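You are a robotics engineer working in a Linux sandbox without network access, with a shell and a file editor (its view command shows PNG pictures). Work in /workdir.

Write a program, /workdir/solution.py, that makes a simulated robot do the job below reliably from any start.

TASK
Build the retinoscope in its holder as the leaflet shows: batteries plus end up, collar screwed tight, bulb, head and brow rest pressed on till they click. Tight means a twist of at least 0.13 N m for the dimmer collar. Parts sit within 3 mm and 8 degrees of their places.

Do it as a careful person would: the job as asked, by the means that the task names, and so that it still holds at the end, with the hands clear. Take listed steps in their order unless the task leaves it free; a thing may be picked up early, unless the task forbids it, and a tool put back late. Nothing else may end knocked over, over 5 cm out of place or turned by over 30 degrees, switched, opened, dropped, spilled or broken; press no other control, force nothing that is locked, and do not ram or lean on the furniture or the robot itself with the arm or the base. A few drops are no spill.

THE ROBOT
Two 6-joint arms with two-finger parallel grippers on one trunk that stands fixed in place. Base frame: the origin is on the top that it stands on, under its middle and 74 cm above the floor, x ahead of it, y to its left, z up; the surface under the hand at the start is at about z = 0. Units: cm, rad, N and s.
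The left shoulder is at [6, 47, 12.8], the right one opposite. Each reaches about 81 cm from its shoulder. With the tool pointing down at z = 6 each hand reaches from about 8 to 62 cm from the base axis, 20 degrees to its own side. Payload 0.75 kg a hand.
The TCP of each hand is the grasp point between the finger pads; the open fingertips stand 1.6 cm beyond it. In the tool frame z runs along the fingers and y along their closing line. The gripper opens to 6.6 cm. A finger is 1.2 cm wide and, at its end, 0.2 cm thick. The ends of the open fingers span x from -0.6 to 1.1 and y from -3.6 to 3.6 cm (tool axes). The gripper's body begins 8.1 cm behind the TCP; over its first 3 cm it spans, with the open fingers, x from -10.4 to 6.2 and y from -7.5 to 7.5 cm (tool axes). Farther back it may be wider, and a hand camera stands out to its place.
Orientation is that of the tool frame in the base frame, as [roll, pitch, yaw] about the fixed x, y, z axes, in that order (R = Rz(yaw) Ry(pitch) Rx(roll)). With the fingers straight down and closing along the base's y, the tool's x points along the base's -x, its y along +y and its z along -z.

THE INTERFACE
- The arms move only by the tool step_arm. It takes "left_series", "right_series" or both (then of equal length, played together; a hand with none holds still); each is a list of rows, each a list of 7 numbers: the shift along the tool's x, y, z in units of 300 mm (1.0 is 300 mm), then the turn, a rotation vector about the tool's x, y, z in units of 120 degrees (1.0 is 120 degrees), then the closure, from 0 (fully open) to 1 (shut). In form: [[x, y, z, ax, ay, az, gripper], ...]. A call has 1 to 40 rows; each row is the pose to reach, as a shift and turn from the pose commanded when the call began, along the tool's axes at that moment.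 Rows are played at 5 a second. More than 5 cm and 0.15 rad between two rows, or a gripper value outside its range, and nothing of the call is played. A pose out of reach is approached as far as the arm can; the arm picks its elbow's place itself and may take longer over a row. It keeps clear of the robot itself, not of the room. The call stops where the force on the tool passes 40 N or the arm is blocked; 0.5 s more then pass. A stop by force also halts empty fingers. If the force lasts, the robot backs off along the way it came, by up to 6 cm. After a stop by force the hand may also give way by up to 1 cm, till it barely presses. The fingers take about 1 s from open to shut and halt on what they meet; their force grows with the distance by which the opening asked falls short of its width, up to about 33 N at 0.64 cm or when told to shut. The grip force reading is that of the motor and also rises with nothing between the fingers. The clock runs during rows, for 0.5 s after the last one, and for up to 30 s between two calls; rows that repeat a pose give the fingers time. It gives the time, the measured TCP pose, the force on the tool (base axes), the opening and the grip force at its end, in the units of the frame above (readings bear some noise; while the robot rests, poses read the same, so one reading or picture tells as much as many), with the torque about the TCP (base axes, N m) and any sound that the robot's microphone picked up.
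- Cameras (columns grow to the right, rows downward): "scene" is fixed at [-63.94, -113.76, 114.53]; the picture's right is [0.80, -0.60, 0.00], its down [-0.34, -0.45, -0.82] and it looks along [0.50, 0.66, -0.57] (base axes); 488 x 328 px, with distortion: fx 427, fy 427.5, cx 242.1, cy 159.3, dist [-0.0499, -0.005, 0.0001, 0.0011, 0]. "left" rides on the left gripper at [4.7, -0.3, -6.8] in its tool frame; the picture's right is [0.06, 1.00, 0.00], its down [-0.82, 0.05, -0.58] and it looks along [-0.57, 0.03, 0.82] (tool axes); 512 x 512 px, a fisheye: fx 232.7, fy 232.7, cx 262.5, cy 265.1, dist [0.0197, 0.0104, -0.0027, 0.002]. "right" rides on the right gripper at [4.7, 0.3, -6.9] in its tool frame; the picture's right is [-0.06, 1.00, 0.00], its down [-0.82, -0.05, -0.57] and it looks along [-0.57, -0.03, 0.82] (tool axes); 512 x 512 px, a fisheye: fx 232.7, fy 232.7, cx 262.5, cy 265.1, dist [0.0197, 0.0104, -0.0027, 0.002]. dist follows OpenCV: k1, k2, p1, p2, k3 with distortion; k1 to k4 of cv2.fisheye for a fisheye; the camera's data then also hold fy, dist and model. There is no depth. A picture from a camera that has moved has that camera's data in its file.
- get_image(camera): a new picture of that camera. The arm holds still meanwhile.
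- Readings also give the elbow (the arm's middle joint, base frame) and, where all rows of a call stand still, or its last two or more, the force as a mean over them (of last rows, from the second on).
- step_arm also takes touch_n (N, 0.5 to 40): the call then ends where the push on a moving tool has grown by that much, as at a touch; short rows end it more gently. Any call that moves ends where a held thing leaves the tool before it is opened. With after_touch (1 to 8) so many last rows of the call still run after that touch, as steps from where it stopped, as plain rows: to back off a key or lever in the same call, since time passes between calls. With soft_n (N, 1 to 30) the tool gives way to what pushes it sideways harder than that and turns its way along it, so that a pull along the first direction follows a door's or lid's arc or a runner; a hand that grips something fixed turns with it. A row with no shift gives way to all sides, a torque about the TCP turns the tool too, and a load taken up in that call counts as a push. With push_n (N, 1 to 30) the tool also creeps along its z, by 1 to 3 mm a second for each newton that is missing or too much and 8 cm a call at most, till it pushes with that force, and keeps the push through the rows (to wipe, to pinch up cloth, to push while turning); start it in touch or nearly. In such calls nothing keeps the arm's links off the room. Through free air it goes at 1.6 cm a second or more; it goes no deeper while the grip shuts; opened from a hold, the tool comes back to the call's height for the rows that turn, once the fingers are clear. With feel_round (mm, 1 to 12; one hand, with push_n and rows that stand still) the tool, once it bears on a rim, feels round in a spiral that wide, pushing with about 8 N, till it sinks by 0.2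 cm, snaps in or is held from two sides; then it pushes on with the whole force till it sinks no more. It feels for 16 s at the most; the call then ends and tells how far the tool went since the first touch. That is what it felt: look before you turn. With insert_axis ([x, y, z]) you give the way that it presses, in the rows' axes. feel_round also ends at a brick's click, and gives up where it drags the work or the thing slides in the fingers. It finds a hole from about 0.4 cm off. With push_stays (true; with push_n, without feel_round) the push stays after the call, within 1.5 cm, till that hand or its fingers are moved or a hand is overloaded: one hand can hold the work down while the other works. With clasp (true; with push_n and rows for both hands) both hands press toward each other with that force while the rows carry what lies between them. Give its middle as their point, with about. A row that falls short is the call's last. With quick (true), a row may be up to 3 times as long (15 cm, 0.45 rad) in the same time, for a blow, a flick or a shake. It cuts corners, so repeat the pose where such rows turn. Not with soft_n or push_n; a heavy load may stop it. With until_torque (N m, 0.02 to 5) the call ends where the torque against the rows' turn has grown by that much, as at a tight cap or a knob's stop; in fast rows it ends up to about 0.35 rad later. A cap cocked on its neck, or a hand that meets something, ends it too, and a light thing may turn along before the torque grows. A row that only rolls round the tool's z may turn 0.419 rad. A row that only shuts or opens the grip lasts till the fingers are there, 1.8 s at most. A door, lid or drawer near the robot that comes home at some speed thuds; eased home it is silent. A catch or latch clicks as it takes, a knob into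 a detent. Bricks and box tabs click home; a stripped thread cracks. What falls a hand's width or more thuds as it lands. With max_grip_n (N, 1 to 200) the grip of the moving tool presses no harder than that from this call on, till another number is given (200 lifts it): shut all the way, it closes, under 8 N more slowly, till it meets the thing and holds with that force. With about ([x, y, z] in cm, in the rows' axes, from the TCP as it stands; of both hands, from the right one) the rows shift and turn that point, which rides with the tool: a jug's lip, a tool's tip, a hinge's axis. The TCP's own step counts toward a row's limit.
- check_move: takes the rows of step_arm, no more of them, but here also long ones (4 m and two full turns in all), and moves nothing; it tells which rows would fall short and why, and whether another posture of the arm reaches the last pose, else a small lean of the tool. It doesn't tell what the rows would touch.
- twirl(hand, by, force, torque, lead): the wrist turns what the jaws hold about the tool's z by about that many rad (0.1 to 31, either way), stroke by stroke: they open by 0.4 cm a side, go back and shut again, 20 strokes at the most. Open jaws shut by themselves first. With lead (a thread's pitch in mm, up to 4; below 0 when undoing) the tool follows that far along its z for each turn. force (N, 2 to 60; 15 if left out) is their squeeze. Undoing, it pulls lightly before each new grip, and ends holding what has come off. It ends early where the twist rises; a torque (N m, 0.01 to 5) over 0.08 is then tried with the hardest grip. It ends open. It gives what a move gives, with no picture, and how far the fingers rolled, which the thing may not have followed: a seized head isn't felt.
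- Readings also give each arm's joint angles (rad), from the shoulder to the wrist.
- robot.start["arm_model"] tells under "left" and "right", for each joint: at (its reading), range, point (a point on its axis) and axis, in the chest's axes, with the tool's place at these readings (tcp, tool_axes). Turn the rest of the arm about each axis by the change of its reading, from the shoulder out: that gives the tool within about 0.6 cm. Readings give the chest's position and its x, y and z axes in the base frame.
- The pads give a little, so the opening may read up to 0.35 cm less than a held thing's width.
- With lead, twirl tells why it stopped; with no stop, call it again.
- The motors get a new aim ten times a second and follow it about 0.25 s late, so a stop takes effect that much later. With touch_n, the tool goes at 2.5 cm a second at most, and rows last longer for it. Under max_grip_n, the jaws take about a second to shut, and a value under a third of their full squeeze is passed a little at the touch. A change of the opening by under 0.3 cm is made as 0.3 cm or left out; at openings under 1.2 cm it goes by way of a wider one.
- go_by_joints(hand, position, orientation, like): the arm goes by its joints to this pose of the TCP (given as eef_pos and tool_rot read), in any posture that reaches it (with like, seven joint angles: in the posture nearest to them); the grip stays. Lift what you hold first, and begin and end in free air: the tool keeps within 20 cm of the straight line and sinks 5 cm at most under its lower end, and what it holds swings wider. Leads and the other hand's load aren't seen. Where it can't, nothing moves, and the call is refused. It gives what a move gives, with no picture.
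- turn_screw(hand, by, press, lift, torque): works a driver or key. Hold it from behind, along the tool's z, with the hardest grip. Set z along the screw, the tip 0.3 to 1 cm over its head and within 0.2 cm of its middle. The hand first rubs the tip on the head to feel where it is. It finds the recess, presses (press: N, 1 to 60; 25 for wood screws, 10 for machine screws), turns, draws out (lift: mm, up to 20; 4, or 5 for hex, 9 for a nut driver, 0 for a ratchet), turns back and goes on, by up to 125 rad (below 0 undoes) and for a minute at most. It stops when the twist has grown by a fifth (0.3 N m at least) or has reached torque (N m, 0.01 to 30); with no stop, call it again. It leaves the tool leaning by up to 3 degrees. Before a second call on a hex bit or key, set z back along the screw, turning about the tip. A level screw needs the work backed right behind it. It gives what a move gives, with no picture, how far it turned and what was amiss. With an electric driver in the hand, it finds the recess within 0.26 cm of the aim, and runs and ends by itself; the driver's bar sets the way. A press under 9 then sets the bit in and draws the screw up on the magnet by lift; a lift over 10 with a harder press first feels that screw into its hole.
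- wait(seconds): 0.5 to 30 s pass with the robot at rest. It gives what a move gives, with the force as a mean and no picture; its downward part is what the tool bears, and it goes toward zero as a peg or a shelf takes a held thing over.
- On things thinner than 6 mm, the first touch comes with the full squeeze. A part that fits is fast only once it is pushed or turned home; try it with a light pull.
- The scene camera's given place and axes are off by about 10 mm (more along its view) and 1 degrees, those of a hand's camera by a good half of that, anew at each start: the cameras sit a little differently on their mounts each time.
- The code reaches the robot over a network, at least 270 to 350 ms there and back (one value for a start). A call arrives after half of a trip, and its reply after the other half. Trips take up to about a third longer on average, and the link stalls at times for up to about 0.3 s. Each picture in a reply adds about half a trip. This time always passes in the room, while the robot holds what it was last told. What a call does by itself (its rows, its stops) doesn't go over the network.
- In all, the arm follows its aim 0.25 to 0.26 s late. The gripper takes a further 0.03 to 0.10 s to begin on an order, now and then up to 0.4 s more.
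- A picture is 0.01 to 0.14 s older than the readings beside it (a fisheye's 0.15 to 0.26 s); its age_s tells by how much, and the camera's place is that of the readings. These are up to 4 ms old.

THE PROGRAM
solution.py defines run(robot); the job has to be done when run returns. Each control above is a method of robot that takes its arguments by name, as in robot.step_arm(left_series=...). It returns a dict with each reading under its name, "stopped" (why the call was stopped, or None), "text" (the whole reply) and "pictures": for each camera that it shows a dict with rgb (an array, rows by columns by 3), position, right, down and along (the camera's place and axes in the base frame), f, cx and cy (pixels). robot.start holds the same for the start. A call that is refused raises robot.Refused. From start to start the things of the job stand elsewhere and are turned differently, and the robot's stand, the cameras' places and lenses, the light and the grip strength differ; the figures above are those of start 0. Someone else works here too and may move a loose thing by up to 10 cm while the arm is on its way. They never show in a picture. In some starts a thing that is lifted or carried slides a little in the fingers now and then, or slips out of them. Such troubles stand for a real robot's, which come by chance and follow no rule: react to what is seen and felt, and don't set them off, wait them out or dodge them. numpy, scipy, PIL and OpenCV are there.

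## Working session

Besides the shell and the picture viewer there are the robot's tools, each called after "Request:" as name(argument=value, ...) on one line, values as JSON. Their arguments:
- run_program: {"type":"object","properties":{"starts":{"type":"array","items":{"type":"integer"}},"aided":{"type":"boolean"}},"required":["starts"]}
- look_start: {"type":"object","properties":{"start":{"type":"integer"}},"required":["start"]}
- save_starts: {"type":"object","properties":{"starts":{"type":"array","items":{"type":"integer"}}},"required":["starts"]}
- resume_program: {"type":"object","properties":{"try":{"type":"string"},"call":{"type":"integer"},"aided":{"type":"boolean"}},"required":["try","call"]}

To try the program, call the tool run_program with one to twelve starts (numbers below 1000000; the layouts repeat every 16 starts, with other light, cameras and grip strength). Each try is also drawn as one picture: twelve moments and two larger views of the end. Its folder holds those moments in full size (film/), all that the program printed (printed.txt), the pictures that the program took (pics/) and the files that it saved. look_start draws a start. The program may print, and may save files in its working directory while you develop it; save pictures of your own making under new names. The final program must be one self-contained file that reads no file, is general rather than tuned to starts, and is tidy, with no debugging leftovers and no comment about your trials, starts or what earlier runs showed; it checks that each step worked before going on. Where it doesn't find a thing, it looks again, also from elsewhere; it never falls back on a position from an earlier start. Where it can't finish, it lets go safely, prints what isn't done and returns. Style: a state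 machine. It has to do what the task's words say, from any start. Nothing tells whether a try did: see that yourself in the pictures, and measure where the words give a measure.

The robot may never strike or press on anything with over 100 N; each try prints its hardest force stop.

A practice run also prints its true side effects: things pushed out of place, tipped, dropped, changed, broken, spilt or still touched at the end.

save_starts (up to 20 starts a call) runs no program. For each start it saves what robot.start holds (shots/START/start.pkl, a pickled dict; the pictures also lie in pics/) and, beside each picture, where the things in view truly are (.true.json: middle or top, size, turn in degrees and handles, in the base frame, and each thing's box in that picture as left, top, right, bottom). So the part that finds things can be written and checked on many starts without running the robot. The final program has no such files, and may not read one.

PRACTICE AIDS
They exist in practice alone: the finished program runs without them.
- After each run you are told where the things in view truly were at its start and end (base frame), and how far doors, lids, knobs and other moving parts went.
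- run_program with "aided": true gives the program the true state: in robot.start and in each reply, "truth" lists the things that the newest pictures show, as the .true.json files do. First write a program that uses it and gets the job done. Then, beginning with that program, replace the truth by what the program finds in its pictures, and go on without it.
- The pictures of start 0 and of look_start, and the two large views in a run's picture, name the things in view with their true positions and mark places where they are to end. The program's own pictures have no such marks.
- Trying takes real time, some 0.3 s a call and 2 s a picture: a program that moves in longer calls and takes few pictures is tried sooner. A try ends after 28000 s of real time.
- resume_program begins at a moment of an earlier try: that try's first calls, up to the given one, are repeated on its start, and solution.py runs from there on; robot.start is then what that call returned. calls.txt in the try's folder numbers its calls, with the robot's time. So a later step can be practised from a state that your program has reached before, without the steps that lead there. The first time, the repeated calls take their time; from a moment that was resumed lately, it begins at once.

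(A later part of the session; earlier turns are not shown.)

```bash
cd /workdir; cat src/ca_find.py exp/lab4.py
```

```text
# ---------------------------------------------------------------- finding things

# How a thing can rest, as turns about its x and y.
RESTS = {'board': [(0, 0)], 'holder': [(0, 0)], 'handle': [(0, 0), (0, 90), (180, 0)],
         'battery': [(0, 0), (90, 0), (180, 0)], 'sleeve': [(0, 0), (90, 0)],
         'collar': [(0, 0), (120, 0), (180, 0)], 'bulb': [(0, 0), (90, 0)],
         'head': [(0, 0), (92, 0), (-90, 0), (0, 90), (0, -90), (180, 0)], 'brow rest': [(0, 0), (90, 0), (-90, 0), (180, 0)]}
FOLDS = {'handle': 6, 'head': 1, 'brow rest': 1, 'board': 1, 'holder': 1}
TELLING = np.float32([0.65 if name == 'chrome' else 1 for name in COLOURS])[:, None]
GRID = 0.5
SPOTS = np.mgrid[-5:38:GRID, -38:38:GRID].transpose(1, 2, 0)


def spread(poses, points):
    return points @ np.swapaxes(poses[..., :3, :3], -1, -2) + poses[..., None, :3, 3]


def attitudes(kind):
    return [about(EX, rx) @ about(EY, ry) for rx, ry in RESTS[kind]]


def twins(kind, T, steps=24):
    """The poses in which the part looks as it does at T."""
    count = FOLDS.get(kind, steps)
    poses = [T @ pose(R=about(EZ, 360 * k / count)) for k in range(count)]
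    return np.array(poses + [P @ pose([0, 0, 3], about(EX, 180)) for P in poses if kind == 'sleeve'])


def marks_of(scene):
    return [b for b in scene if b.kind in ('board', 'holder')]


def floor_at(points, marks):
    """The height of the table, the board or the holder's plate under the points."""
    floor = np.zeros(points.shape[:-1])
    for mark in marks:
        size = mark.solids[0].corners.max(0)
        over = (abs(carry(inv(mark.T), points)[..., :2]) < size[:2]).all(-1)
        floor = np.where(over, np.maximum(floor, size[2]), floor)
    return floor


def clearance(kind, poses, marks):
    """How far a thing at these poses is above what lies under it."""
    corners = spread(poses, Body(kind).corners[::2])
    return (corners[..., 2] - floor_at(corners, marks)).min(-1)


def laid_flat(kind, T, marks):
    """The pose next to T in which the thing rests flat on what is under it, if there is one."""
    ups = [P[2] for R in attitudes(kind) for P in twins(kind, pose(R=R), 72)[:, :3, :3]]
    up = T[:3, :3] @ max(ups, key=lambda u: u @ T[2, :3])
    level = turned(T, swing(up, EZ), Body(kind, T).centre)
    height = clearance(kind, level, marks)
    return shifted(level, -height * EZ) if angle(up, EZ) < 9 and abs(height) < 0.4 else None


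class Evidence:
    """At half size: what a view shows beyond the known scene, and which paints would explain it."""

    def __init__(self, view, scene):
        self.view, self.size = view, len(view.rgb) // 2
        pixels = 2.0 * np.mgrid[:self.size, :self.size].T + 0.5
        tone = tones(view.sample(view.rgb, pixels)).reshape(-1, 3)
        self.matches = np.array([match(tone, span, (0.15, 0.025, 0.03)) for span in SPANS])
        self.rays = view.rays(pixels).reshape(-1, 3)
        palm = Body('palm', view.tool, PALM[:1])
        self.depth, self.paint, _ = view.cast(self.rays, scene + view.blockers + [palm])
        hand = ((self.paint == PAINT['hand']) | ~view.inside(pixels, 10).ravel()).astype(np.uint8)
        self.depth[cv2.dilate(hand.reshape(self.size, -1), np.ones((7, 7), np.uint8)).ravel() > 0] = 0
        self.weigh()

    def add(self, body):
        depth, paint, owner = self.view.cast(self.rays, [body])
        front = (owner == 0) & (depth < self.depth + 0.3)
        self.depth[front], self.paint[front] = depth[front], paint[front]
        self.weigh()

    def weigh(self):
        every = np.arange(len(self.paint))
        steps = (0, 1, -1, self.size, -self.size)
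        explained = np.max([self.matches[np.roll(self.paint, k), every] for k in steps], axis=0)
        self.gains = TELLING * self.matches - explained

    def lookup(self, points):
        """The pixel that shows each point, and whether nothing known hides it."""
        u, v = np.moveaxis(np.clip(self.view.project(points) / 2 + 0.25, 0, self.size - 1).astype(int), -1, 0)
        pixel = v * self.size + u
        return pixel, np.linalg.norm(points - self.view.centre, axis=-1) < self.depth[pixel] + 0.5


class Search:
    """Looks for one kind of thing in the evidence of several views."""

    def __init__(self, kind, evidence, scene):
        self.kind, self.evidence, self.scene = kind, evidence, scene
        self.marks = marks_of(scene)
        self.body, self.flat = Body(kind, pose()), kind in ('board', 'holder')
        self.rng = np.random.default_rng(1)
        triangles = np.concatenate([s.triangles for s in self.body.solids])
        normals = np.concatenate([s.normals[s.faces] for s in self.body.solids])
        paints = np.concatenate([s.paints[s.faces] for s in self.body.solids])
        areas = np.linalg.norm(cross(triangles[:, 1] - triangles[:, 0], triangles[:, 2] - triangles[:, 0]), axis=1) / 2
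        picks = self.rng.permutation(np.searchsorted(np.cumsum(areas), (np.arange(900) + 0.5) / 900 * areas.sum()))
        points = (self.rng.dirichlet(np.ones(3), 900)[:, :, None] * triangles[picks]).sum(1)
        outer = self.body.distance(points + 0.002 * normals[picks]) > 0
        self.points, self.normals, self.paints = points[outer], normals[picks][outer], paints[picks][outer]
        self.area = areas.sum() * outer.mean()

    def scores(self, poses, count=900):
        """The gain in explained pixels for each pose, and how many pixels it would cover."""
        points, normals, paints = self.points[:count], self.normals[:count], self.paints[:count]
        world, turned_normals = spread(poses, points), normals @ np.swapaxes(poses[:, :3, :3], 1, 2)
        total = np.zeros((2, len(poses)))
        for e in self.evidence:
            to = e.view.centre - world
            facing = np.einsum('...i,...i', to, turned_normals)
            row, column = np.nonzero(facing > 0)
            pixel, seen = e.lookup(world[row, column])
            size = seen * facing[row, column] / np.maximum(np.linalg.norm(to[row, column], axis=-1), 12) ** 3
            total += [np.bincount(row, w, len(poses)) for w in (size * e.gains[paints[column], pixel], size)]
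        return total * self.area / len(points) * self.evidence[0].view.f[0] ** 2

    def votes(self):
        """For each spot of the table, how much the air above it looks like this thing."""
        size = np.ptp(self.body.corners, axis=0)
        heights = [1.0] if self.flat else np.arange(0.4 * size.min(), min(size.max(), 6) + 0.8, 0.8)
        points = np.array([np.dstack([SPOTS, np.full(SPOTS.shape[:2], z)]) for z in heights])
        total, count = 0.0, 0.7
        for e in self.evidence:
            pixel, seen = e.lookup(points)
            total, count = total + seen * e.gains[np.unique(self.paints)].max(0)[pixel], count + seen
        blur = 0.25 * np.median(size) / GRID
        return np.max([cv2.GaussianBlur(level, (0, 0), blur) for level in total / count], axis=0)

    def settle(self, rotations, middles):
        """Poses with these rotations and middles, kept from sinking into the floor or floating far above it."""
        poses = np.tile(np.eye(4), (len(rotations), 1, 1))
        poses[:, :3, :3], poses[:, :3, 3] = rotations, middles - rotations @ self.body.middle
        height = clearance(self.kind, poses, [] if self.flat else self.marks)
        poses[:, 2, 3] += (0 if self.flat else np.clip(height, -0.1, 0.5)) - height
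        return poses

    def climb(self, poses, rounds, count, tilt=0.1):
        """Move each pose to a better one nearby, by random steps that get smaller."""
        for scale in np.geomspace(1, 0.2, rounds):
            noise = scale * self.rng.normal(size=(len(poses), 12, 6))
            noise[:, 0] = 0
            noise[:, 1:] *= self.rng.random((len(poses), 11, 6)) < 0.6
            turns = Rotation.from_rotvec((noise[..., 3:] * [tilt * (not self.flat), tilt * (not self.flat), 0.2]).reshape(-1, 3)).as_matrix()
            middles = spread(poses, self.body.middle[None]) + noise[..., :3] * (0.25 + 0.08 * self.body.radius)
            tries = self.settle(turns @ np.repeat(poses[:, :3, :3], 12, 0), middles.reshape(-1, 3))
            gains = self.scores(tries, count)[0].reshape(-1, 12)
            poses = tries[12 * np.arange(len(poses)) + gains.argmax(1)]
        return poses

    def distinct(self, poses, limit, count):
        """The best poses, without near copies."""
        chosen = []
        for T in poses[np.argsort(-self.scores(poses, count)[0])]:
            if all(not self.alike(T, other) for other in chosen):
                chosen.append(T)
                if len(chosen) == limit:
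                    break
        return np.array(chosen)

    def alike(self, A, B):
        columns = [0, 2] if FOLDS.get(self.kind) == 1 else [2]
        return (np.linalg.norm(carry(A, self.body.middle) - carry(B, self.body.middle)) < 0.3 * self.body.radius
                and (A[:3, columns] * B[:3, columns]).sum(0).min() > 0.94)

    def rough(self, near=None, radius=14.0):
        """For a few places, best first, the pose that the colours speak for most."""
        votes = self.votes()
        if near is not None:
            votes[np.linalg.norm(SPOTS - near[:2], axis=-1) > radius] = -1
        for _ in range(4):
            odds = np.exp((votes - votes.max()) / 0.1).ravel()
            spots = SPOTS.reshape(-1, 2)[self.rng.choice(len(odds), 1200, p=odds / odds.sum())]
            rests = np.array(attitudes(self.kind))[self.rng.integers(len(RESTS[self.kind]), size=len(spots))]
            yaws = Rotation.from_rotvec(self.rng.uniform(0, 2 * np.pi, (len(spots), 1)) * EZ).as_matrix()
            poses = self.settle(yaws @ rests, np.c_[spots, np.full(len(spots), -9.0)])
            poses = self.climb(self.distinct(poses, 20, 70), 5, 120)
            T = self.distinct(self.climb(self.distinct(poses, 6, 300), 6, 350), 1, 900)[0]
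            yield T
            votes[np.linalg.norm(SPOTS - carry(T, self.body.middle)[:2], axis=-1) < min(self.body.radius, 3)] = -1

    def rivals(self, T):
        """Poses at the place of T in each way of resting, and those that differ from them in details only."""
        middle, poses = carry(T, self.body.middle), [T]
        for R in attitudes(self.kind):
            yaws = range(0, 360, 20) if abs(R[2, 2]) < 0.9 or self.kind in FOLDS else [0]
            tries = self.settle(np.array([about(EZ, yaw) @ R for yaw in yaws]), middle * [1, 1, -1])
            poses += list(self.climb(self.distinct(tries, 2, 200), 5, 200, tilt=0.03))
        gains = self.scores(np.array(poses))[0]
        poses = self.distinct(np.array(poses)[gains >= gains.max() - 0.45 * abs(gains.max())], 7, 900)
        flips = {'head': [about(EZ, 180)], 'brow rest': [about(EZ, 180)], 'handle': [about(EY, 180)], 'bulb': [about(EY, 180)]}
        poses = list(poses) + [turned(poses[0], poses[0][:3, :3] @ R @ poses[0][:3, :3].T, carry(poses[0], self.body.middle))
                               for R in flips.get(self.kind, [])]
        return self.distinct(np.array(poses), 9, 900)

    def sharpen(self, T):
        """Fit the edges from T on; where the thing then lies flat, lay it exactly so."""
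        body, views = Body(self.kind, T), [e.view for e in self.evidence]
        views = sorted(views, key=lambda v: -Edges(v, body, self.scene + [body] + v.blockers).weights.sum())[:4]
        scene = self.scene + [body]
        groups = fit(views, [body], scene, [loose([body], 0.35, 7)], (6, 3, 2))
        level = laid_flat(self.kind, body.T, self.marks)
        if level is not None:
            free, body.T = body.T, level
            flat = fit(views, [body], scene, [loose([body], (0.2, 0.2, 0.04), (0.1, 0.1, 5))], (4, 3, 2))
            found, body.T, level = support(flat)[0], free, body.T
            if found > 0.93 * support(groups)[0]:
                groups, body.T = flat, level
        gain, pixels = self.scores(body.T[None])[:, 0]
        body.found, body.share = support(groups)
        body.fill, body.merit = gain / (pixels + 50), body.found * body.share + gain / 100
        if self.kind == 'handle':
            body.merit += 0.15 * turn_foot(body, views, scene)
        return body

    def best(self, near=None):
        self.tried = []
        for place in self.rough(near):
            self.tried += [self.sharpen(T) for T in self.rivals(place)]
            best = max(self.tried, key=lambda b: b.merit)
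            if best.share > 0.36 and best.fill > 0.15:
                break
        return best


class Patch:
    """The pixels of a view around the brow rest, to be compared with a shaded drawing of it."""

    def __init__(self, view, part, scene):
        scale = view.f[0] / np.linalg.norm(part.centre - view.centre)
        grid = np.mgrid[-3.6 * scale:3.6 * scale:0.5, -3.6 * scale:3.6 * scale:0.5].T + view.project(part.centre)
        self.view, self.shape, self.rays = view, grid.shape[:2], view.rays(grid).reshape(-1, 3)
        self.depth, self.paint, _ = view.cast(self.rays, scene + view.blockers)
        around = Body('around', part.T, [Solid(softened(5.4, 2.9, 1.0, 1.0, -0.25, 2.65, 0.9), 'grey', spacing=9)])
        self.keep = (view.inside(grid) & (view.cast(self.rays, [around])[2] == 0).reshape(self.shape))[::2, ::2]
        self.seen = view.sample(view.rgb, grid)[::2, ::2][self.keep] + 5.0

    def misses(self, part):
        """What is left of each pixel's colour, once the light on each surface is chosen to fit."""
        depth, paint, owner = self.view.cast(self.rays, [part])
        own = (owner == 0) & (depth < self.depth + 0.1)
        points = self.view.centre + self.rays * np.where(own, depth, np.minimum(self.depth, 99))[:, None]
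        normals = unit(cross(*np.gradient(points.reshape(*self.shape, 3), axis=(0, 1)))).reshape(-1, 3)
        local = abs(carry(inv(part.T), points) - [0, 0, 1.2])
        shade = np.exp(-np.linalg.norm(np.maximum(local - [1.9, 0.4, 0.4], 0), axis=1))[:, None]
        albedo = own * np.where(paint == PAINT['steel'], 1.3, 1)
        terms = [albedo[:, None] * np.c_[own, normals, normals[:, 2:] ** [2, 3]]]
        ground = np.c_[shade ** [0, 1, 3], shade * unit(points - part.centre)[:, :2]]
        terms += [(~own & (self.paint == k))[:, None] * ground for k in np.unique(self.paint)]
        terms = cv2.GaussianBlur(np.float32(np.hstack(terms)).reshape(*self.shape, -1), (0, 0), 2.8)[::2, ::2][self.keep]
        weighted = terms * (150 / self.seen.mean(1, keepdims=True)) ** GAMMA
        light = np.linalg.solve(weighted.T @ terms + 0.01 * np.eye(terms.shape[1]), weighted.T @ (self.seen / 150) ** GAMMA)
        return (150 * np.maximum(terms @ light, 0) ** (1 / GAMMA) - self.seen) / 20


def find_tab(part, views, scene):
    """Of the eight poses of the brow rest with nearly one outline, take the one whose drawing is most like the views."""
    patches, steps = [Patch(view, part, scene) for view in views], np.diag([0.04] * 3 + [0.03] * 3)

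    def misses(T):
        return np.vstack([patch.misses(Body(part.kind, T)) for patch in patches])

    def moved(T, d):
        return shifted(turned(T, turn(d[3:]), carry(T, 1.2 * EZ)), d[:3])

    def polished(T):
        miss = misses(T)
        weight = (1 + (miss ** 2).sum(1, keepdims=True)) ** -0.5
        J = np.array([((misses(moved(T, d)) - miss) * weight).ravel() for d in steps])
        return moved(T, -1.5 * steps @ np.linalg.solve(J @ J.T + np.eye(6), J @ (miss * weight).ravel()))

    def cost(T):
        return np.log1p((misses(T) ** 2).sum(1)).sum() + 1500 * max(-clearance(part.kind, T, marks_of(scene)) - 0.15, 0)

    poses = [part.T @ turned(pose(), about(EZ, z) @ about(EX, x), 1.2 * EZ) for z in (0, 180) for x in (0, 90, 180, 270)]
    for count in (8, 6, 4, 2):
        poses = sorted(map(polished, poses[:count]), key=cost)
    flat = laid_flat(part.kind, poses[0], marks_of(scene))
    part.T = poses[0] if flat is None else flat


def turn_foot(handle, views, scene):
    """Turn the handle about its axis till the edges of its six-sided foot match the views; tells how clear that is."""
    foot, start, yaws = handle.solids[0], handle.T, np.arange(-30, 30, 2.0)
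    ledge = (foot.points[:, 2] > 2.09) * np.where(np.hypot(*foot.points[:, :2].T) > 1.68, 1, -1)
    totals = np.zeros(len(yaws))
    for (k, yaw), view in itertools.product(enumerate(yaws), views):
        handle.T = start @ pose(R=about(EZ, yaw))
        front = (foot.normals @ carry(inv(handle.T), view.centre) > foot.offsets)[foot.sides].any(1)
        points = carry(handle.T, foot.points)
        pixels = view.project(points)
        along = view.project(carry(handle.T, foot.points + foot.tangents * foot.lengths[:, None])) - pixels
        depth, _, owner = view.cast(view.rays(pixels), scene + view.blockers)
        seen = front & view.inside(pixels) & ((depth > np.linalg.norm(points - view.centre, axis=1) - 0.08) | (owner < 0))
        sides = view.sample(view.rgb, pixels + np.array([-0.9, 0.9])[:, None, None] * unit(along)[:, ::-1] * [1, -1])
        contrast = np.linalg.norm(sides[0] - sides[1], axis=1)
        totals[k] += (seen * (1 + ledge) * np.linalg.norm(along, axis=1)) @ (contrast / (contrast + 15) - 0.3)
    totals = (np.roll(totals, 1) + 2 * totals + np.roll(totals, -1)) / 4
    before, best, after = totals[np.arange(-1, 2) + totals.argmax() - len(yaws) * (totals.argmax() > 0)]
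    handle.T = start @ pose(R=about(EZ, yaws[totals.argmax()] + (after - before) / (2 * best - before - after + 1e-9)))
    return best - np.median(totals)


def label_side(holder, views):
    """How much brighter the holder's plate is along its front, where the label belongs, than along its back."""
    strip = np.mgrid[-3:3:0.1, 3.7:4.8:0.1, 1.05:1.06].reshape(3, -1).T
    total = 0.0
    for view in views:
        light = []
        for side in (-1, 1):
            points = carry(holder.T, strip * [1, side, 1])
            pixels = view.project(points)
            seen = view.inside(pixels) & (view.cast(view.rays(pixels), [holder] + view.blockers)[1] == PAINT['teal'])
            if seen.mean() > 0.6:
                grey = view.sample(view.rgb, pixels[seen][None])[0].min(-1)
                light.append(np.log(np.percentile(grey, 90) / np.percentile(grey, 20)))
        total += np.clip(light[0] - light[1], -0.5, 0.5) if len(light) == 2 else 0
    return total

import pickle, time, traceback
np.set_printoptions(linewidth=200, suppress=True, precision=2)
NAMES={'handle':'pe handle','battery':'battery','sleeve':'sleeve','collar':'collar','bulb':'bulb','head':'head','brow rest':'brow'}
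def V(a,n=2): return '['+' '.join('%.*f'%(n,x) for x in a)+']'
def said(r):
    t=r['text'].split('truth')[0]
    t=' | '.join(l for l in t.split('\n') if l and not l.startswith(('left_','right_','chest','clock','left joints','right joints','stops so')))
    return t.replace('; the commanded pose is now the measured one','').replace(' tool went since the first touch',' went').replace('stopped in row','stop').replace('it sank and bears again, or is held from two sides','sank')
class Spy:
    def __init__(s,robot): s.r=robot; s.start=robot.start; s.Refused=robot.Refused; s.truth={}; s.pics=[]; s.tell(robot.start); s.clock=0; s.last=None; s.prev=None; s.n=0
    def tell(s,r):
        T=r.get('truth') or []
        for n in {o['name'] for o in T}: s.truth[n]=[o for o in T if o['name']==n]
    def __getattr__(s,n):
        def f(**k):
            try: r=getattr(s.r,n)(**k)
            except s.Refused as e:
                print('REFUSED',e,[np.array(v[:2]).round(3) for a,v in k.items() if a.endswith('series')],s.prev,''.join(traceback.format_stack()[-6:-1])); raise
            s.tell(r); s.clock=r.get('clock',s.clock); s.n+=1
            if n=='get_image': s.last=r.get('truth')
            else:
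                s.prev={a:b for a,b in r.items() if a.startswith(('left_','right_'))}
                if said(r): print('      ~%.0f'%s.clock,{a:b for a,b in k.items() if not a.endswith('series') and a!='insert_axis'} or '',said(r)[:200])
            return r
        return f
    def versus(s,b):
        O=[o for o in s.last or [] if NAMES.get(b.kind,b.kind) in o['name']]; me='%s %s y%d t%.0f'%(b.kind,V(b.centre,1),heading_of(b.T[:3,0]),angle(b.axis,EZ))
        if not O: return me
        o=min(O,key=lambda o:np.linalg.norm(b.centre-o['centre'])); return me+' /y%d t%d err %s'%(o['yaw'],o['tilt'],V(b.centre-o['centre']-s.gauge))
    gauge=0
def legtext(l):
    P=l.start@l.grasp; Q=l.goal@l.grasp; f=lambda T:'%d/%d'%(heading_of(cross(T[:3,1],EZ)),np.degrees(np.arctan2(-T[2,0],-T[2,2])))
    return '%s %s->%s w%.1f c%.1f %s'%(l.hand.name[0],f(P),f(Q),l.width,l.cost,'final' if l.final else 'stage t%d %s'%(angle(l.goal[:3,2],EZ),V(l.goal[:2,3],0)))+' tight'*(l.play<1)
class Lab(Job):
    tag=''
    def shoot(s,h):
        v=super().shoot(h)
        v.rec=dict(v.picture,tag=s.tag,hand=h.name,tool=h.reading.copy(),q=h.q.copy(),width=h.width,truth=s.robot.last,force=h.force,mount=h.mount,T=v.T.copy(),scene=[(b.kind,b.T.copy()) for b in s.scene],clock=s.robot.clock,flaws=h.flaws.copy(),load=s.scene.index(h.load) if h.load in s.scene else None)
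        v.rec['before']=(v.rec['T'],v.rec['scene']); s.robot.pics.append(v.rec); s.views=getattr(s,'views',[])[-1:]+[v]
        return v
    def keep(s,views):
        for v in views: v.rec['T']=v.T.copy(); v.rec['mount']=v.hand.mount; v.rec['scene']=[(b.kind,b.T.copy()) for b in s.scene]; v.rec['target']=s.scene.index(s.part) if s.part in s.scene else None
    def look(s,h,bodies=(),*a,**k):
        shown=[h.load]*bool(h.load)+list(bodies); before=[b.T.copy() for b in shown]; t0=h.T
        v=super().look(h,bodies,*a,**k); s.keep([v])
        print('  #%d %s arm %.2f/%.1f marks'%(len(s.robot.pics)-1,h.name[0],*gap(t0,h.T)),V([share_of(b,[v]) for b in s.marks]),'w%.2f'%h.width)
        for b,T in list(zip(shown,before))[:2]: print('     mv %.2f/%.1f'%(np.linalg.norm(b.centre-carry(T,b.middle)),gap(T,b.T)[1]),'sup %d %.2f'%support([g for g in v.edges if g.body is b]),s.robot.versus(b))
        return v
    def find_marks(s,W):
        try: super().find_marks(W)
        finally: s.keep(W)
        o=s.robot.truth.get('handle holder')
        if o: s.robot.gauge=s.holder.centre-o[0]['centre']
        print('  marks',*[V(b.centre,1)+' y%d'%heading_of(b.T[:3,0]) for b in s.marks],'gauge',s.robot.gauge)
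    def find_parts(s,W,kinds):
        super().find_parts(W,kinds); s.keep(W); print('  parts',*['%s %s t%d %.2f |'%(b.kind,V(b.centre,1),angle(b.axis,EZ),b.share) for b in s.loose])
    def inspect(s,part):
        r=super().inspect(part); s.keep(s.views); print('  found %.2f %.2f'%(part.share,part.fill) if r else '  not found',s.robot.versus(part)); return r
    def missing(s,W,parts):
        r=super().missing(W,parts); low=[b for b in parts if b.seen[1]<0.2 and b.seen[0]>0.5 or b in r]
        if low: print('  weak',*['%s %d %.2f%s'%(b.kind,*b.seen,' GONE'*(b in r)) for b in low])
        return r
    def choose_leg(s):
        l=super().choose_leg(); print('  leg',legtext(l)); return l
    def find_mounted(s,part,W):
        r=super().find_mounted(part,W); s.keep(W); print('  mounted %.2f z%.2f aside %.2f'%(r,part.T[2,3],np.linalg.norm(part.T[:2,3]-s.holder.T[:2,3])),s.robot.versus(part)); return r
    def battery_shows(s,W):
        r=super().battery_shows(W); print('  battery light',V(s.light,0),r); return r
    def setback(s,why,state):
        print('!! SETBACK',end=' '); return super().setback(why,state)
def state(name):
    def f(s):
        s.tag=name+' '+s.kind; print('== %s t%.0f call %d'%(s.tag,s.robot.clock,s.robot.n)); return getattr(Job,name)(s)
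    setattr(Lab,name,f)
for n in 'search locate pick carry set_down insert check screw press recover'.split(): state(n)
def traced(name,text):
    base=getattr(Hand,name)
    def f(h,*a,**k):
        r=base(h,*a,**k); t=text(h,*a,**k)
        if t: print('    ',name,t)
        return r
    setattr(Hand,name,f)
def off(h,T,p): return '%s %.1f'%(V(carry(h.T,p)-carry(T,p)),gap(h.T,T)[1])
traced('approach',lambda h,T,back,point,*a:off(h,T,point))
traced('glide',lambda h,T,step=0.25,**k:'' if 'rest' in k else off(h,T,np.zeros(3))+' F'+V(h.force,0))
traced('nudge',lambda h,**k:'foot '+V(h.load.T[:3,3])+' F'+V(h.force,0)+' w%.2f'%h.width)
traced('bear',lambda h,T,point,force,**k:V(carry(h.T,point))+' F'+V(h.force,0)+' M'+V(h.torque)+' w%.2f'%h.width)
traced('roll',lambda h,by,step,**k:'%.2f %s q%.2f M%.2f w%.2f'%(by,V(h.T[:3,3]),h.q[5],h.torque[2],h.width) if by>0 else '')
def run(robot):
    s=Lab(Spy(robot))
    try: s.work(); s.leave(); print('END t%.0f'%s.robot.clock)
    except Exception as e: print('CRASH',traceback.format_exc()[-1500:])
    finally:
        pickle.dump(s.robot.pics,open('pics.pkl','wb')); print(' '*3000)
```

Request:
run_program(starts=[3,2,6,10], aided=true)

```text
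start 3: the program ran to its end; ended at 1386 s after 466 calls; force stops 0; side effects: none; picture: runs/024_start3/film.png
truly, at the start (base frame, cm): handle holder middle [15.2, 1.3, 1.7], turned -160.0 degrees; retinoscope handle middle [18.5, -13.0, 6.2], turned -90.0 degrees; battery middle [5.6, -19.3, 3.3], turned 145.0 degrees; battery middle [12.6, -25.1, 3.3], turned -50.0 degrees; focusing sleeve middle [12.5, -19.1, 2.3], turned 90.0 degrees; dimmer collar middle [18.5, -19.0, 2.3], turned -90.0 degrees; retinoscope bulb middle [10.6, -15.7, 1.4], turned -134.0 degrees; retinoscope head middle [18.6, -25.0, 4.2], turned -90.0 degrees; brow rest middle [6.6, -24.6, 1.8], turned -90.0 degrees; retinoscope leaflet middle [54.1, -5.3, 13.3], turned -86.0 degrees; retinoscope board middle [12.5, -19.1, 1.4], turned -90.0 degrees
truly, at the end (base frame, cm): handle holder middle [15.2, 1.3, 1.7], turned -160.0 degrees; retinoscope handle middle [15.7, -0.6, 8.8], turned 89.0 degrees; battery middle [5.6, -19.3, 3.3], turned 145.0 degrees; battery middle [12.6, -25.1, 3.3], turned -50.0 degrees; focusing sleeve middle [12.5, -19.1, 2.3], turned 90.0 degrees; dimmer collar middle [18.5, -19.0, 2.3], turned -90.0 degrees; retinoscope bulb middle [10.6, -15.7, 1.4], turned -134.0 degrees; retinoscope head middle [18.6, -25.0, 4.2], turned -90.0 degrees; brow rest middle [6.6, -24.6, 1.8], turned -90.0 degrees; orange t-shirt middle [30.2, 43.7, 2.8], its own corners (two of the hem, then the upper outer ends) [[23.9, 45.5, 0.2], [26.7, 36.8, 0.2], [29.8, 34.1, 0.1], [25.8, 51.9, 0.1]], the middle of its top edge [40.1, 41.6, 0.2], 20% lying open; retinoscope board middle [12.5, -19.1, 1.4], turned -90.0 degrees; retinoscope leaflet middle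 [54.1, -5.3, 13.3], turned -86.0 degrees

start 2: the program ran to its end; ended at 862 s after 264 calls; force stops 0; side effects: none; picture: runs/024_start2/film.png
truly, at the start (base frame, cm): handle holder middle [20.8, 8.4, 1.7], turned 75.0 degrees; retinoscope handle middle [19.8, -10.2, 6.2], turned -93.0 degrees; battery middle [7.7, -15.1, 3.3], turned 25.0 degrees; battery middle [13.3, -21.9, 3.3], turned -53.0 degrees; focusing sleeve middle [14.0, -12.2, 2.3], turned 133.0 degrees; dimmer collar middle [19.5, -16.2, 2.3], turned -93.0 degrees; retinoscope bulb middle [7.8, -9.6, 2.5], turned -93.0 degrees; retinoscope head middle [19.6, -24.4, 2.0], turned 108.0 degrees; brow rest middle [6.7, -23.5, 1.5], turned -1.0 degrees; orange t-shirt middle [30.2, 48.7, 2.8], its own corners (two of the hem, then the upper outer ends) [[23.9, 50.5, 0.2], [26.7, 41.8, 0.2], [29.8, 39.1, 0.1], [25.8, 56.9, 0.1]], the middle of its top edge [40.1, 46.6, 0.2], 20% lying open
truly, at the end (base frame, cm): handle holder middle [20.8, 8.5, 1.7], turned 76.0 degrees; retinoscope handle middle [20.8, 8.5, 6.6], turned 16.0 degrees; battery middle [20.8, 8.4, 9.2], turned 30.0 degrees; focusing sleeve middle [14.0, -12.2, 2.3], turned 133.0 degrees; dimmer collar middle [19.5, -16.2, 2.3], turned -93.0 degrees; retinoscope bulb middle [7.8, -9.6, 2.5], turned -93.0 degrees; retinoscope head middle [19.6, -24.4, 2.0], turned 108.0 degrees; brow rest middle [6.7, -23.5, 1.5], turned -1.0 degrees; orange t-shirt middle [30.2, 48.7, 2.8], its own corners (two of the hem, then the upper outer ends) [[23.9, 50.5, 0.2], [26.7, 41.8, 0.2], [29.8, 39.1, 0.1], [25.8, 56.9, 0.1]], the middle of its top edge [40.1, 46.6, 0.2], 20% lying open; retinoscope board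 middle [13.6, -15.9, 1.4], turned -93.0 degrees; retinoscope leaflet middle [55.3, 1.8, 13.3], turned -90.0 degrees

start 6: the program ran to its end; ended at 591 s after 198 calls; force stops 0; side effects: none; picture: runs/024_start6/film.png
truly, at the start (base frame, cm): handle holder middle [21.4, 11.2, 1.7], turned -103.0 degrees; retinoscope handle middle [30.1, -6.8, 1.6], turned 84.0 degrees; battery middle [11.3, -14.2, 3.3], turned -177.0 degrees; battery middle [14.2, -20.7, 3.3], turned -50.0 degrees; focusing sleeve middle [14.2, -8.7, 2.3], turned -90.0 degrees; dimmer collar middle [20.2, -14.7, 2.3], turned -90.0 degrees; retinoscope bulb middle [5.3, -11.9, 1.4], turned 48.0 degrees; retinoscope head middle [20.2, -20.7, 4.2], turned -90.0 degrees; brow rest middle [8.2, -20.2, 1.8], turned -90.0 degrees; retinoscope leaflet middle [52.3, 6.7, 13.3], turned -105.0 degrees; retinoscope board middle [14.2, -14.7, 1.4], turned -90.0 degrees
truly, at the end (base frame, cm): handle holder middle [21.4, 11.2, 1.7], turned -103.0 degrees; retinoscope handle middle [21.4, 11.2, 6.6], turned 137.0 degrees; battery middle [21.4, 11.2, 9.2], turned -3.0 degrees; focusing sleeve middle [14.2, -8.7, 2.3], turned -90.0 degrees; dimmer collar middle [20.2, -14.7, 2.3], turned -90.0 degrees; retinoscope bulb middle [5.3, -11.9, 1.4], turned 48.0 degrees; retinoscope head middle [20.2, -20.7, 4.2], turned -90.0 degrees; brow rest middle [8.2, -20.2, 1.8], turned -90.0 degrees; orange t-shirt middle [30.2, 48.7, 2.8], its own corners (two of the hem, then the upper outer ends) [[23.9, 50.5, 0.2], [26.8, 41.8, 0.2], [29.8, 39.1, 0.1], [25.8, 56.9, 0.1]], the middle of its top edge [40.2, 46.6, 0.2], 20% lying open; retinoscope board middle [14.2, -14.7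, 1.4], turned -90.0 degrees; retinoscope leaflet middle [52.3, 6.7, 13.3], turned -105.0 degrees

start 10: the program ran to its end; ended at 466 s after 144 calls; force stops 0; side effects: none; picture: runs/024_start10/film.png
truly, at the start (base frame, cm): handle holder middle [20.8, 4.0, 1.7], turned -95.0 degrees; retinoscope handle middle [19.6, -8.6, 6.2], turned -90.0 degrees; battery middle [5.6, -12.2, 3.3], turned 159.0 degrees; battery middle [13.6, -20.6, 3.3], turned -50.0 degrees; focusing sleeve middle [13.6, -8.6, 2.3], turned -90.0 degrees; dimmer collar middle [19.6, -14.6, 2.3], turned -90.0 degrees; retinoscope head middle [19.6, -20.6, 4.2], turned -90.0 degrees; brow rest middle [5.4, -23.2, 1.5], turned -163.0 degrees; orange t-shirt middle [30.2, 48.7, 2.8], its own corners (two of the hem, then the upper outer ends) [[23.9, 50.5, 0.2], [26.8, 41.8, 0.2], [29.8, 39.1, 0.1], [25.8, 56.9, 0.1]], the middle of its top edge [40.2, 46.6, 0.2], 20% lying open; retinoscope leaflet middle [50.5, 6.2, 13.3], turned -108.0 degrees
truly, at the end (base frame, cm): handle holder middle [20.8, 4.0, 1.7], turned -95.0 degrees; retinoscope handle middle [20.7, 4.0, 6.6], turned 25.0 degrees; battery middle [20.7, 4.0, 4.2], turned 163.0 degrees; battery middle [13.6, -20.6, 3.3], turned -50.0 degrees; focusing sleeve middle [13.6, -8.6, 2.3], turned -90.0 degrees; dimmer collar middle [19.6, -14.6, 2.3], turned -90.0 degrees; retinoscope bulb middle [9.7, -9.6, 1.4], turned -65.0 degrees; retinoscope head middle [19.6, -20.6, 4.2], turned -90.0 degrees; brow rest middle [5.4, -23.2, 1.5], turned -163.0 degrees; orange t-shirt middle [30.2, 48.7, 2.8], its own corners (two of the hem, then the upper outer ends) [[23.9, 50.5, 0.2], [26.8, 41.8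, 0.2], [29.8, 39.1, 0.1], [25.8, 56.9, 0.1]], the middle of its top edge [40.2, 46.6, 0.2], 20% lying open; retinoscope board middle [13.6, -14.6, 1.4], turned -90.0 degrees; retinoscope leaflet middle [50.5, 6.2, 13.3], turned -108.0 degrees
```

```bash
cd /workdir; sed 's/ *$//' runs/024_start10/printed.txt | cut -c1-190 | head -150
```

```text
== search handle t0 call 0
  marks [12.9 -14.7 1.4] y-89 [20.0 4.0 1.7] y-94 gauge [-0.83  0.   -0.02]
  parts sleeve [12.9 -8.6 2.3] t0 0.56 | battery [4.9 -12.3 3.3] t0 0.53 | battery [13.0 -20.7 3.4] t1 0.39 | head [19.2 -20.6 4.2] t4 0.54 | collar [18.9 -14.6 2.3] t0 0.42 | handle [18.9 -
== locate handle t50 call 24
  #8 r arm 0.07/0.2 marks [0.56 0.47] w6.59
  #9 r arm 0.15/0.2 marks [0.52 0.49] w6.59
  found 0.55 0.22 handle [18.9 -8.5 6.2] y-148 t0 /y-90 t0 err [0.14 0.05 0.01]
== pick handle t70 call 28
  leg r 76/0->-169/0 w3.2 c0.1 final
  #10 r arm 0.13/0.1 marks [0.58 0.49] w4.50
     mv 0.06/0.3 sup 40 0.51 handle [18.9 -8.6 6.2] y-148 t0 /y-90 t0 err [0.10 0.01 0.02]
     approach [-0.06 -0.01 0.11] 0.1
     glide [-0.04 0.01 -0.06] 0.1 F[0 1 4]
== carry handle t93 call 40
  #11 r arm 0.09/0.2 marks [0.63 0.56] w3.10
     mv 0.08/0.2 sup 42 0.41 handle [18.9 -8.6 10.3] y-148 t0 /y-90 t0 err [0.12 -0.01 0.03]
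  #12 r arm 0.14/0.1 marks [0.57 0.54] w3.10
     mv 0.30/1.4 sup 34 0.33 handle [19.9 4.0 10.7] y-34 t1 /y24 t1 err [-0.15 -0.01 -0.17]
== insert handle t100 call 43
     approach [0.04 -0.06 0.02] 0.2
     glide [0.05 0.00 0.23] 0.4 F[3 10 2]
      ~128 {'push_n': 6, 'feel_round': 4} the right went: [0.05, -0.2, -2.17] | stop 3 (right hand): sank
     nudge foot [20.01 4.20 0.97] F[0 4 8] w3.10
  #13 r arm 0.15/0.2 marks [0.60 0.44] w3.10
     mv 0.35/2.1 sup 30 0.37 handle [19.7 3.9 6.5] y-33 t3 /y26 t2 err [-0.26 0.07 -0.12]
== check handle t136 call 60
  #14 r arm 0.12/0.3 marks [0.59 0.37] w6.59
  #15 r arm 0.06/0.1 marks [0.54 0.39] w6.59
  mounted 0.57 z1.09 aside 0.05 handle [20.0 4.1 6.5] y-35 t0 /y25 t0 err [0.09 0.09 -0.08]
== locate battery t151 call 65
  #16 r arm 0.06/0.1 marks [0.51 0.50] w6.59
  #17 r arm 0.13/0.2 marks [0.63 0.46] w6.59
  found 0.59 0.66 battery [4.9 -12.2 3.3] y20 t0 /y159 t0 err [0.12 -0.04 0.02]
== pick battery t164 call 69
  leg r 35/9->40/10 w2.6 c0.1 final
  #18 r arm 0.06/0.2 marks [0.47 0.49] w3.89
     mv 0.01/0.4 sup 33 0.50 battery [4.9 -12.2 3.3] y20 t0 /y159 t0 err [0.11 -0.04 0.02]
     approach [0.10 -0.02 -0.05] 0.2
     glide [-0.05 -0.06 -0.04] 0.3 F[-0 1 4]
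== carry battery t188 call 81
  #19 r arm 0.03/0.2 marks [0.47 0.50] w2.45
     mv 0.06/0.1 sup 41 0.58 battery [4.9 -12.3 7.5] y20 t0 /y159 t0 err [0.16 -0.01 0.06]
  #20 r arm 0.06/0.1 marks [0.57 0.43] w2.45
     mv 0.07/0.2 sup 41 0.58 battery [20.0 4.1 16.3] y25 t1 /y164 t0 err [0.18 0.09 -0.17]
     mv 0.03/0.3 sup 15 0.37 handle [20.0 4.0 6.5] y-35 t0 /y25 t0 err [0.08 0.02 -0.08]
== insert battery t193 call 84
     approach [-0.05 -0.01 -0.10] 0.3
     glide [0.01 -0.02 -0.29] 0.2 F[2 9 3]
      ~229 {'push_n': 6, 'feel_round': 4} the right went: [-0.08, -0.26, -0.01]
     nudge foot [20.01 4.03 9.42] F[0 -0 9] w2.45
  #21 r arm 0.06/0.2 marks [0.53 0.43] w2.45
     mv 0.12/0.3 sup 23 0.52 battery [20.0 4.1 11.9] y25 t1 /y164 t2 err [0.17 0.27 -0.10]
     mv 0.10/1.0 sup 12 0.22 handle [19.9 3.9 6.5] y-35 t1 /y26 t1 err [0.04 0.02 -0.08]
== check battery t237 call 101
  #22 r arm 0.03/0.1 marks [0.49 0.36] w6.59
  #23 r arm 0.19/0.3 marks [0.58 0.37] w6.59
  mounted 0.25 z7.55 aside 0.02 battery [20.0 4.0 10.0] y25 t1 /y163 t0 err [0.14 0.02 5.87]
!! SETBACK battery: not in its place
== pick battery t247 call 106
!! SETBACK battery: no way to take it
== recover battery t247 call 106
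== check battery t271 call 108
  #24 r arm 0.10/0.3 marks [0.59 0.33] w6.59
  #25 r arm 0.06/0.0 marks [0.50 0.35] w6.59
  mounted 0.24 z7.51 aside 0.01 battery [20.0 4.0 10.0] y25 t1 /y163 t0 err [0.10 0.03 5.83]
!! SETBACK battery: not in its place
== pick battery t279 call 112
!! SETBACK battery: no way to take it
== recover battery t279 call 112
== check battery t304 call 114
  #26 r arm 0.04/0.1 marks [0.48 0.36] w6.59
  #27 r arm 0.14/0.3 marks [0.59 0.36] w6.59
  mounted 0.25 z7.51 aside 0.02 battery [20.0 4.0 10.0] y25 t0 /y163 t0 err [0.12 0.01 5.83]
!! SETBACK battery: not in its place
== pick battery t312 call 118
!! SETBACK battery: no way to take it
== recover battery t312 call 118
== check battery t337 call 120
  #28 r arm 0.10/0.2 marks [0.58 0.36] w6.59
  #29 r arm 0.03/0.1 marks [0.49 0.35] w6.59
  mounted 0.26 z7.49 aside 0.03 battery [20.0 4.0 10.0] y25 t1 /y163 t0 err [0.14 0.03 5.81]
!! SETBACK battery: not in its place
== pick battery t345 call 124
!! SETBACK battery: no way to take it
== recover battery t345 call 124
== check battery t369 call 126
  #30 r arm 0.05/0.1 marks [0.49 0.37] w6.59
  #31 r arm 0.09/0.2 marks [0.58 0.35] w6.59
  mounted 0.25 z7.49 aside 0.02 battery [20.0 4.0 10.0] y25 t1 /y163 t0 err [0.15 0.03 5.81]
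!! SETBACK battery: not in its place
== pick battery t377 call 130
!! SETBACK battery: no way to take it
== recover battery t377 call 130
== check battery t401 call 132
  #32 r arm 0.09/0.2 marks [0.58 0.36] w6.59
  #33 r arm 0.05/0.0 marks [0.50 0.36] w6.59
  mounted 0.24 z7.49 aside 0.03 battery [20.0 4.0 10.0] y25 t1 /y163 t0 err [0.13 0.02 5.81]
!! SETBACK battery: not in its place
== pick battery t409 call 136
!! SETBACK battery: no way to take it
== recover battery t409 call 136
== check battery t432 call 138
  #34 r arm 0.05/0.1 marks [0.48 0.37] w6.59
  #35 r arm 0.11/0.2 marks [0.58 0.36] w6.59
  mounted 0.24 z7.50 aside 0.02 battery [20.0 4.0 10.0] y25 t1 /y163 t0 err [0.14 0.02 5.83]
!! SETBACK battery: not in its place
== pick battery t440 call 142
!! SETBACK battery: no way to take it
Not done: battery, battery, collar, bulb, sleeve, head, brow rest
END t466
```

```bash
cd /workdir; sed 's/ *$//' runs/024_start3/printed.txt | cut -c1-170 | head -120
```

```text
== search handle t0 call 0
  marks [12.6 -19.5 1.4] y-90 [15.4 0.8 1.7] y-160 gauge [ 0.2  -0.47 -0.02]
  parts sleeve [12.6 -19.5 2.3] t0 0.52 | battery [5.7 -19.7 3.3] t0 0.44 | battery [12.4 -25.6 3.3] t4 0.40 | head [18.6 -25.5 4.3] t1 0.45 | collar [18.6 -19.5 2.3] t5 
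== locate handle t49 call 24
  #8 r arm 0.13/0.3 marks [0.52 0.43] w6.59
  #9 r arm 0.18/0.4 marks [0.51 0.55] w6.59
  found 0.54 0.20 handle [18.6 -13.5 6.2] y31 t0 /y-90 t0 err [-0.10 -0.01 -0.00]
== pick handle t73 call 28
  leg r 61/0->-70/0 w3.2 c0.1 final
  #10 r arm 0.09/0.1 marks [0.53 0.58] w4.50
     mv 0.05/0.2 sup 34 0.46 handle [18.6 -13.5 6.2] y31 t0 /y-90 t0 err [-0.08 -0.06 0.00]
     approach [-0.13 -0.00 0.06] 0.3
     glide [0.06 0.10 0.06] 0.3 F[0 2 4]
== carry handle t105 call 45
  #11 r arm 0.09/0.1 marks [0.58 0.51] w3.15
     mv 0.16/1.3 sup 41 0.40 handle [18.7 -13.5 10.7] y30 t1 /y-90 t0 err [-0.03 0.10 0.03]
  #12 r arm 0.11/0.1 marks [0.38 0.53] w3.15
     mv 0.13/0.2 sup 33 0.34 handle [15.8 1.0 10.8] y-100 t1 /y139 t1 err [0.10 -0.05 -0.23]
== insert handle t112 call 48
     approach [-0.03 0.08 0.38] 0.4
     glide [-0.03 0.01 0.46] 0.6 F[0 2 3]
      ~166 {'push_n': 6, 'feel_round': 4} the right went: [-0.05, 0.24, -0.26]
     nudge foot [15.41 1.43 2.79] F[0 0 9] w3.15
  #13 r arm 0.09/0.1 marks [0.37 0.47] w3.15
     mv 0.67/5.9 sup 27 0.31 handle [15.7 0.7 8.4] y-99 t5 /y135 t1 err [0.28 -0.30 -0.25]
  #14 r arm 0.09/0.1 marks [0.43 0.57] w3.15
     mv 0.16/0.6 sup 27 0.28 handle [16.4 0.5 10.4] y-100 t6 /y135 t0 err [0.36 -0.42 -0.30]
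     approach [-0.10 0.02 0.27] 0.3
     glide [-0.08 0.04 0.05] 0.2 F[-0 3 7]
      ~217 {'push_n': 6, 'feel_round': 4} the right went: [-0.19, 0.44, -0.3]
     nudge foot [15.12 1.53 2.69] F[1 1 9] w3.10
  #15 r arm 0.12/0.1 marks [0.45 0.60] w3.10
     mv 0.22/0.5 sup 27 0.30 handle [15.2 1.3 8.3] y-100 t1 /y125 t1 err [0.19 -0.12 -0.50]
  #16 r arm 0.10/0.1 marks [0.42 0.61] w3.10
     mv 0.08/0.5 sup 32 0.32 handle [15.9 1.0 10.0] y-101 t1 /y124 t0 err [0.17 -0.04 -0.43]
     approach [0.03 0.02 0.43] 0.4
     glide [-0.05 0.02 0.02] 0.2 F[0 2 4]
      ~263 {'push_n': 6, 'feel_round': 4} the right went: [-0.43, 0.58, -0.5] | stop 3 (right hand): sank
     nudge foot [14.97 1.80 2.21] F[-0 1 9] w3.10
  #17 r arm 0.10/0.1 marks [0.52 0.56] w3.10
     mv 0.58/8.5 sup 26 0.32 handle [15.1 1.4 8.1] y-90 t7 /y136 t8 err [0.14 0.01 -0.27]
  #18 r arm 0.10/0.1 marks [0.44 0.59] w3.10
     mv 0.12/0.7 sup 28 0.33 handle [15.2 1.7 11.0] y-90 t6 /y136 t8 err [0.05 0.24 -0.23]
     approach [-0.14 0.14 0.64] 0.9
     glide [0.09 -0.02 0.11] 0.3 F[-1 -3 5]
      ~324 {'push_n': 6, 'feel_round': 4} the right went: [0.23, -0.43, -0.2]
     nudge foot [15.59 0.60 2.87] F[-2 1 9] w3.10
  #19 r arm 0.12/0.1 marks [0.55 0.58] w3.10
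     mv 0.41/0.6 sup 26 0.32 handle [15.8 0.3 8.6] y-105 t1 /y121 t1 err [0.17 -0.01 -0.17]
  #20 r arm 0.12/0.1 marks [0.44 0.60] w3.10
     mv 0.18/0.8 sup 29 0.35 handle [17.1 -0.5 10.2] y-106 t0 /y120 t3 err [0.24 -0.15 -0.17]
     approach [-0.06 0.10 0.42] 0.6
     glide [-0.07 -0.04 0.17] 0.2 F[-3 -9 1]
      ~382 {'push_n': 6, 'feel_round': 4} the right went: [-0.78, 0.69, -0.16]
     nudge foot [14.62 1.79 2.94] F[2 1 9] w3.08
  #21 r arm 0.12/0.1 marks [0.51 0.58] w3.08
     mv 0.31/5.2 sup 19 0.20 handle [14.5 1.7 8.0] y-84 t6 /y141 t2 err [0.14 0.21 -0.74]
  #22 r arm 0.09/0.1 marks [0.49 0.54] w3.08
     mv 0.06/0.5 sup 14 0.14 handle [14.4 1.7 10.3] y-84 t5 /y142 t2 err [0.11 0.20 -0.79]
     approach [-0.05 -0.04 0.40] 0.4
     glide [-0.03 0.07 0.42] 0.5 F[0 2 4]
      ~429 {'push_n': 6, 'feel_round': 4} the right went: [0.0, -0.43, -0.24]
     nudge foot [15.42 0.87 2.27] F[1 3 9] w3.08
  #23 r arm 0.11/0.1 marks [0.52 0.51] w3.08
     mv 0.42/0.3 sup 21 0.23 handle [15.5 0.6 8.1] y-115 t2 /y111 t6 err [0.14 0.05 -0.63]
  #24 r arm 0.11/0.1 marks [0.48 0.54] w3.08
     mv 0.08/0.9 sup 20 0.19 handle [16.5 0.4 10.6] y-115 t2 /y110 t6 err [0.09 0.19 -0.62]
     approach [0.04 0.00 0.11] 0.1
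     glide [0.02 -0.00 0.03] 0.3 F[0 2 3]
      ~462 {'push_n': 6, 'feel_round': 4} the right went: [0.84, -0.69, -0.17]
     nudge foot [16.13 0.38 2.46] F[-1 2 9] w3.10
  #25 r arm 0.08/0.1 marks [0.55 0.60] w3.10
     mv 0.69/1.6 sup 30 0.31 handle [16.2 0.3 8.6] y-75 t0 /y151 t2 err [0.03 0.14 -0.23]
  #26 r arm 0.07/0.1 marks [0.60 0.60] w3.10
     mv 0.08/0.3 sup 33 0.33 handle [16.2 0.1 10.6] y-75 t1 /y151 t2 err [0.04 0.08 -0.24]
     approach [0.06 0.06 0.56] 0.6
     glide [0.12 -0.00 0.19] 0.4 F[0 2 4]
      ~526 {'push_n': 6, 'feel_round': 4} the right went: [0.02, 0.01, -0.26]
     nudge foot [15.57 1.12 2.82] F[-1 1 9] w3.10
  #27 r arm 0.13/0.2 marks [0.52 0.58] w3.10
     mv 0.16/0.2 sup 21 0.22 handle [15.6 0.8 8.2] y-123 t1 /y102 t6 err [0.03 0.12 -0.49]
  #28 r arm 0.13/0.1 marks [0.42 0.62] w3.10
     mv 0.55/10.1 sup 20 0.26 handle [16.4 0.2 10.8] y-125 t9 /y101 t7 err [-0.02 -0.19 -0.21]
!! SETBACK handle: it does not go in
== recover handle t531 call 221
== search handle t543 call 226
  #29 l arm 0.13/0.1 marks [0.64 0.41] w6.59
  #30 l arm 0.06/0.1 marks [0.59 0.41] w6.59
  #31 l arm 0.13/0.2 marks [0.56 0.43] w6.59
  #32 r arm 0.06/0.1 marks [0.60 0.32] w6.59
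  #33 r arm 0.15/0.1 marks [0.67 0.37] w6.59
  #34 r arm 0.10/0.2 marks [0.60 0.45] w6.59
  #35 r arm 0.03/0.2 marks [0.57 0.33] w6.59
  #36 r arm 0.07/0.1 marks [0.57 0.34] w6.59
  parts sleeve [12.5 -19.5 2.3] t0 0.41 | battery [5.7 -19.7 3.3] t0 0.45 | battery [12.5 -25.5 3.3] t0 0.42 | bulb [10.6 -16.1 1.4] t90 0.39 | brow rest [6.4 -25.0 1.7] 
== locate handle t590 call 245
  #37 r arm 0.12/0.1 marks [0.44 0.38] w6.59
  #38 r arm 0.20/0.2 marks [0.53 0.36] w6.59
  not found handle [16.0 -0.2 6.9] y-145 t1 /y89 t0 err [0.11 0.91 -1.90]
!! SETBACK handle: not where it was
== search handle t625 call 249
  #39 l arm 0.16/0.4 marks [0.47 0.44] w6.59
  #40 l arm 0.09/0.1 marks [0.48 0.44] w6.59
  #41 l arm 0.13/0.1 marks [0.47 0.36] w6.59
  #42 r arm 0.18/0.2 marks [0.67 0.47] w6.59
  #43 r arm 0.09/0.1 marks [0.54 0.38] w6.59
  #44 r arm 0.17/0.2 marks [0.60 0.40] w6.59
  #45 r arm 0.07/0.1 marks [0.51 0.45] w6.59
  #46 r arm 0.04/0.2 marks [0.57 0.00] w6.59
  parts sleeve [12.5 -19.5 2.3] t0 0.39 | battery [12.6 -25.5 3.3] t0 0.43 | battery [5.6 -19.7 3.3] t1 0.44 | head [18.6 -25.5 4.2] t0 0.42 | bulb [10.7 -16.1 1.4] t89 0
== locate handle t672 call 267
  #47 r arm 0.09/0.0 marks [0.60 0.35] w6.59
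  #48 r arm 0.14/0.2 marks [0.54 0.35] w6.59
  not found handle [16.0 -1.0 6.4] y12 t180 /y89 t0 err [0.08 0.11 -2.34]
!! SETBACK handle: not where it was
== search handle t704 call 271
  #49 l arm 0.11/0.2 marks [0.56 0.40] w6.59
  #50 l arm 0.03/0.1 marks [0.53 0.41] w6.59
  #51 l arm 0.11/0.1 marks [0.47 0.54] w6.59
  #52 r arm 0.11/0.1 marks [0.56 0.44] w6.59
```

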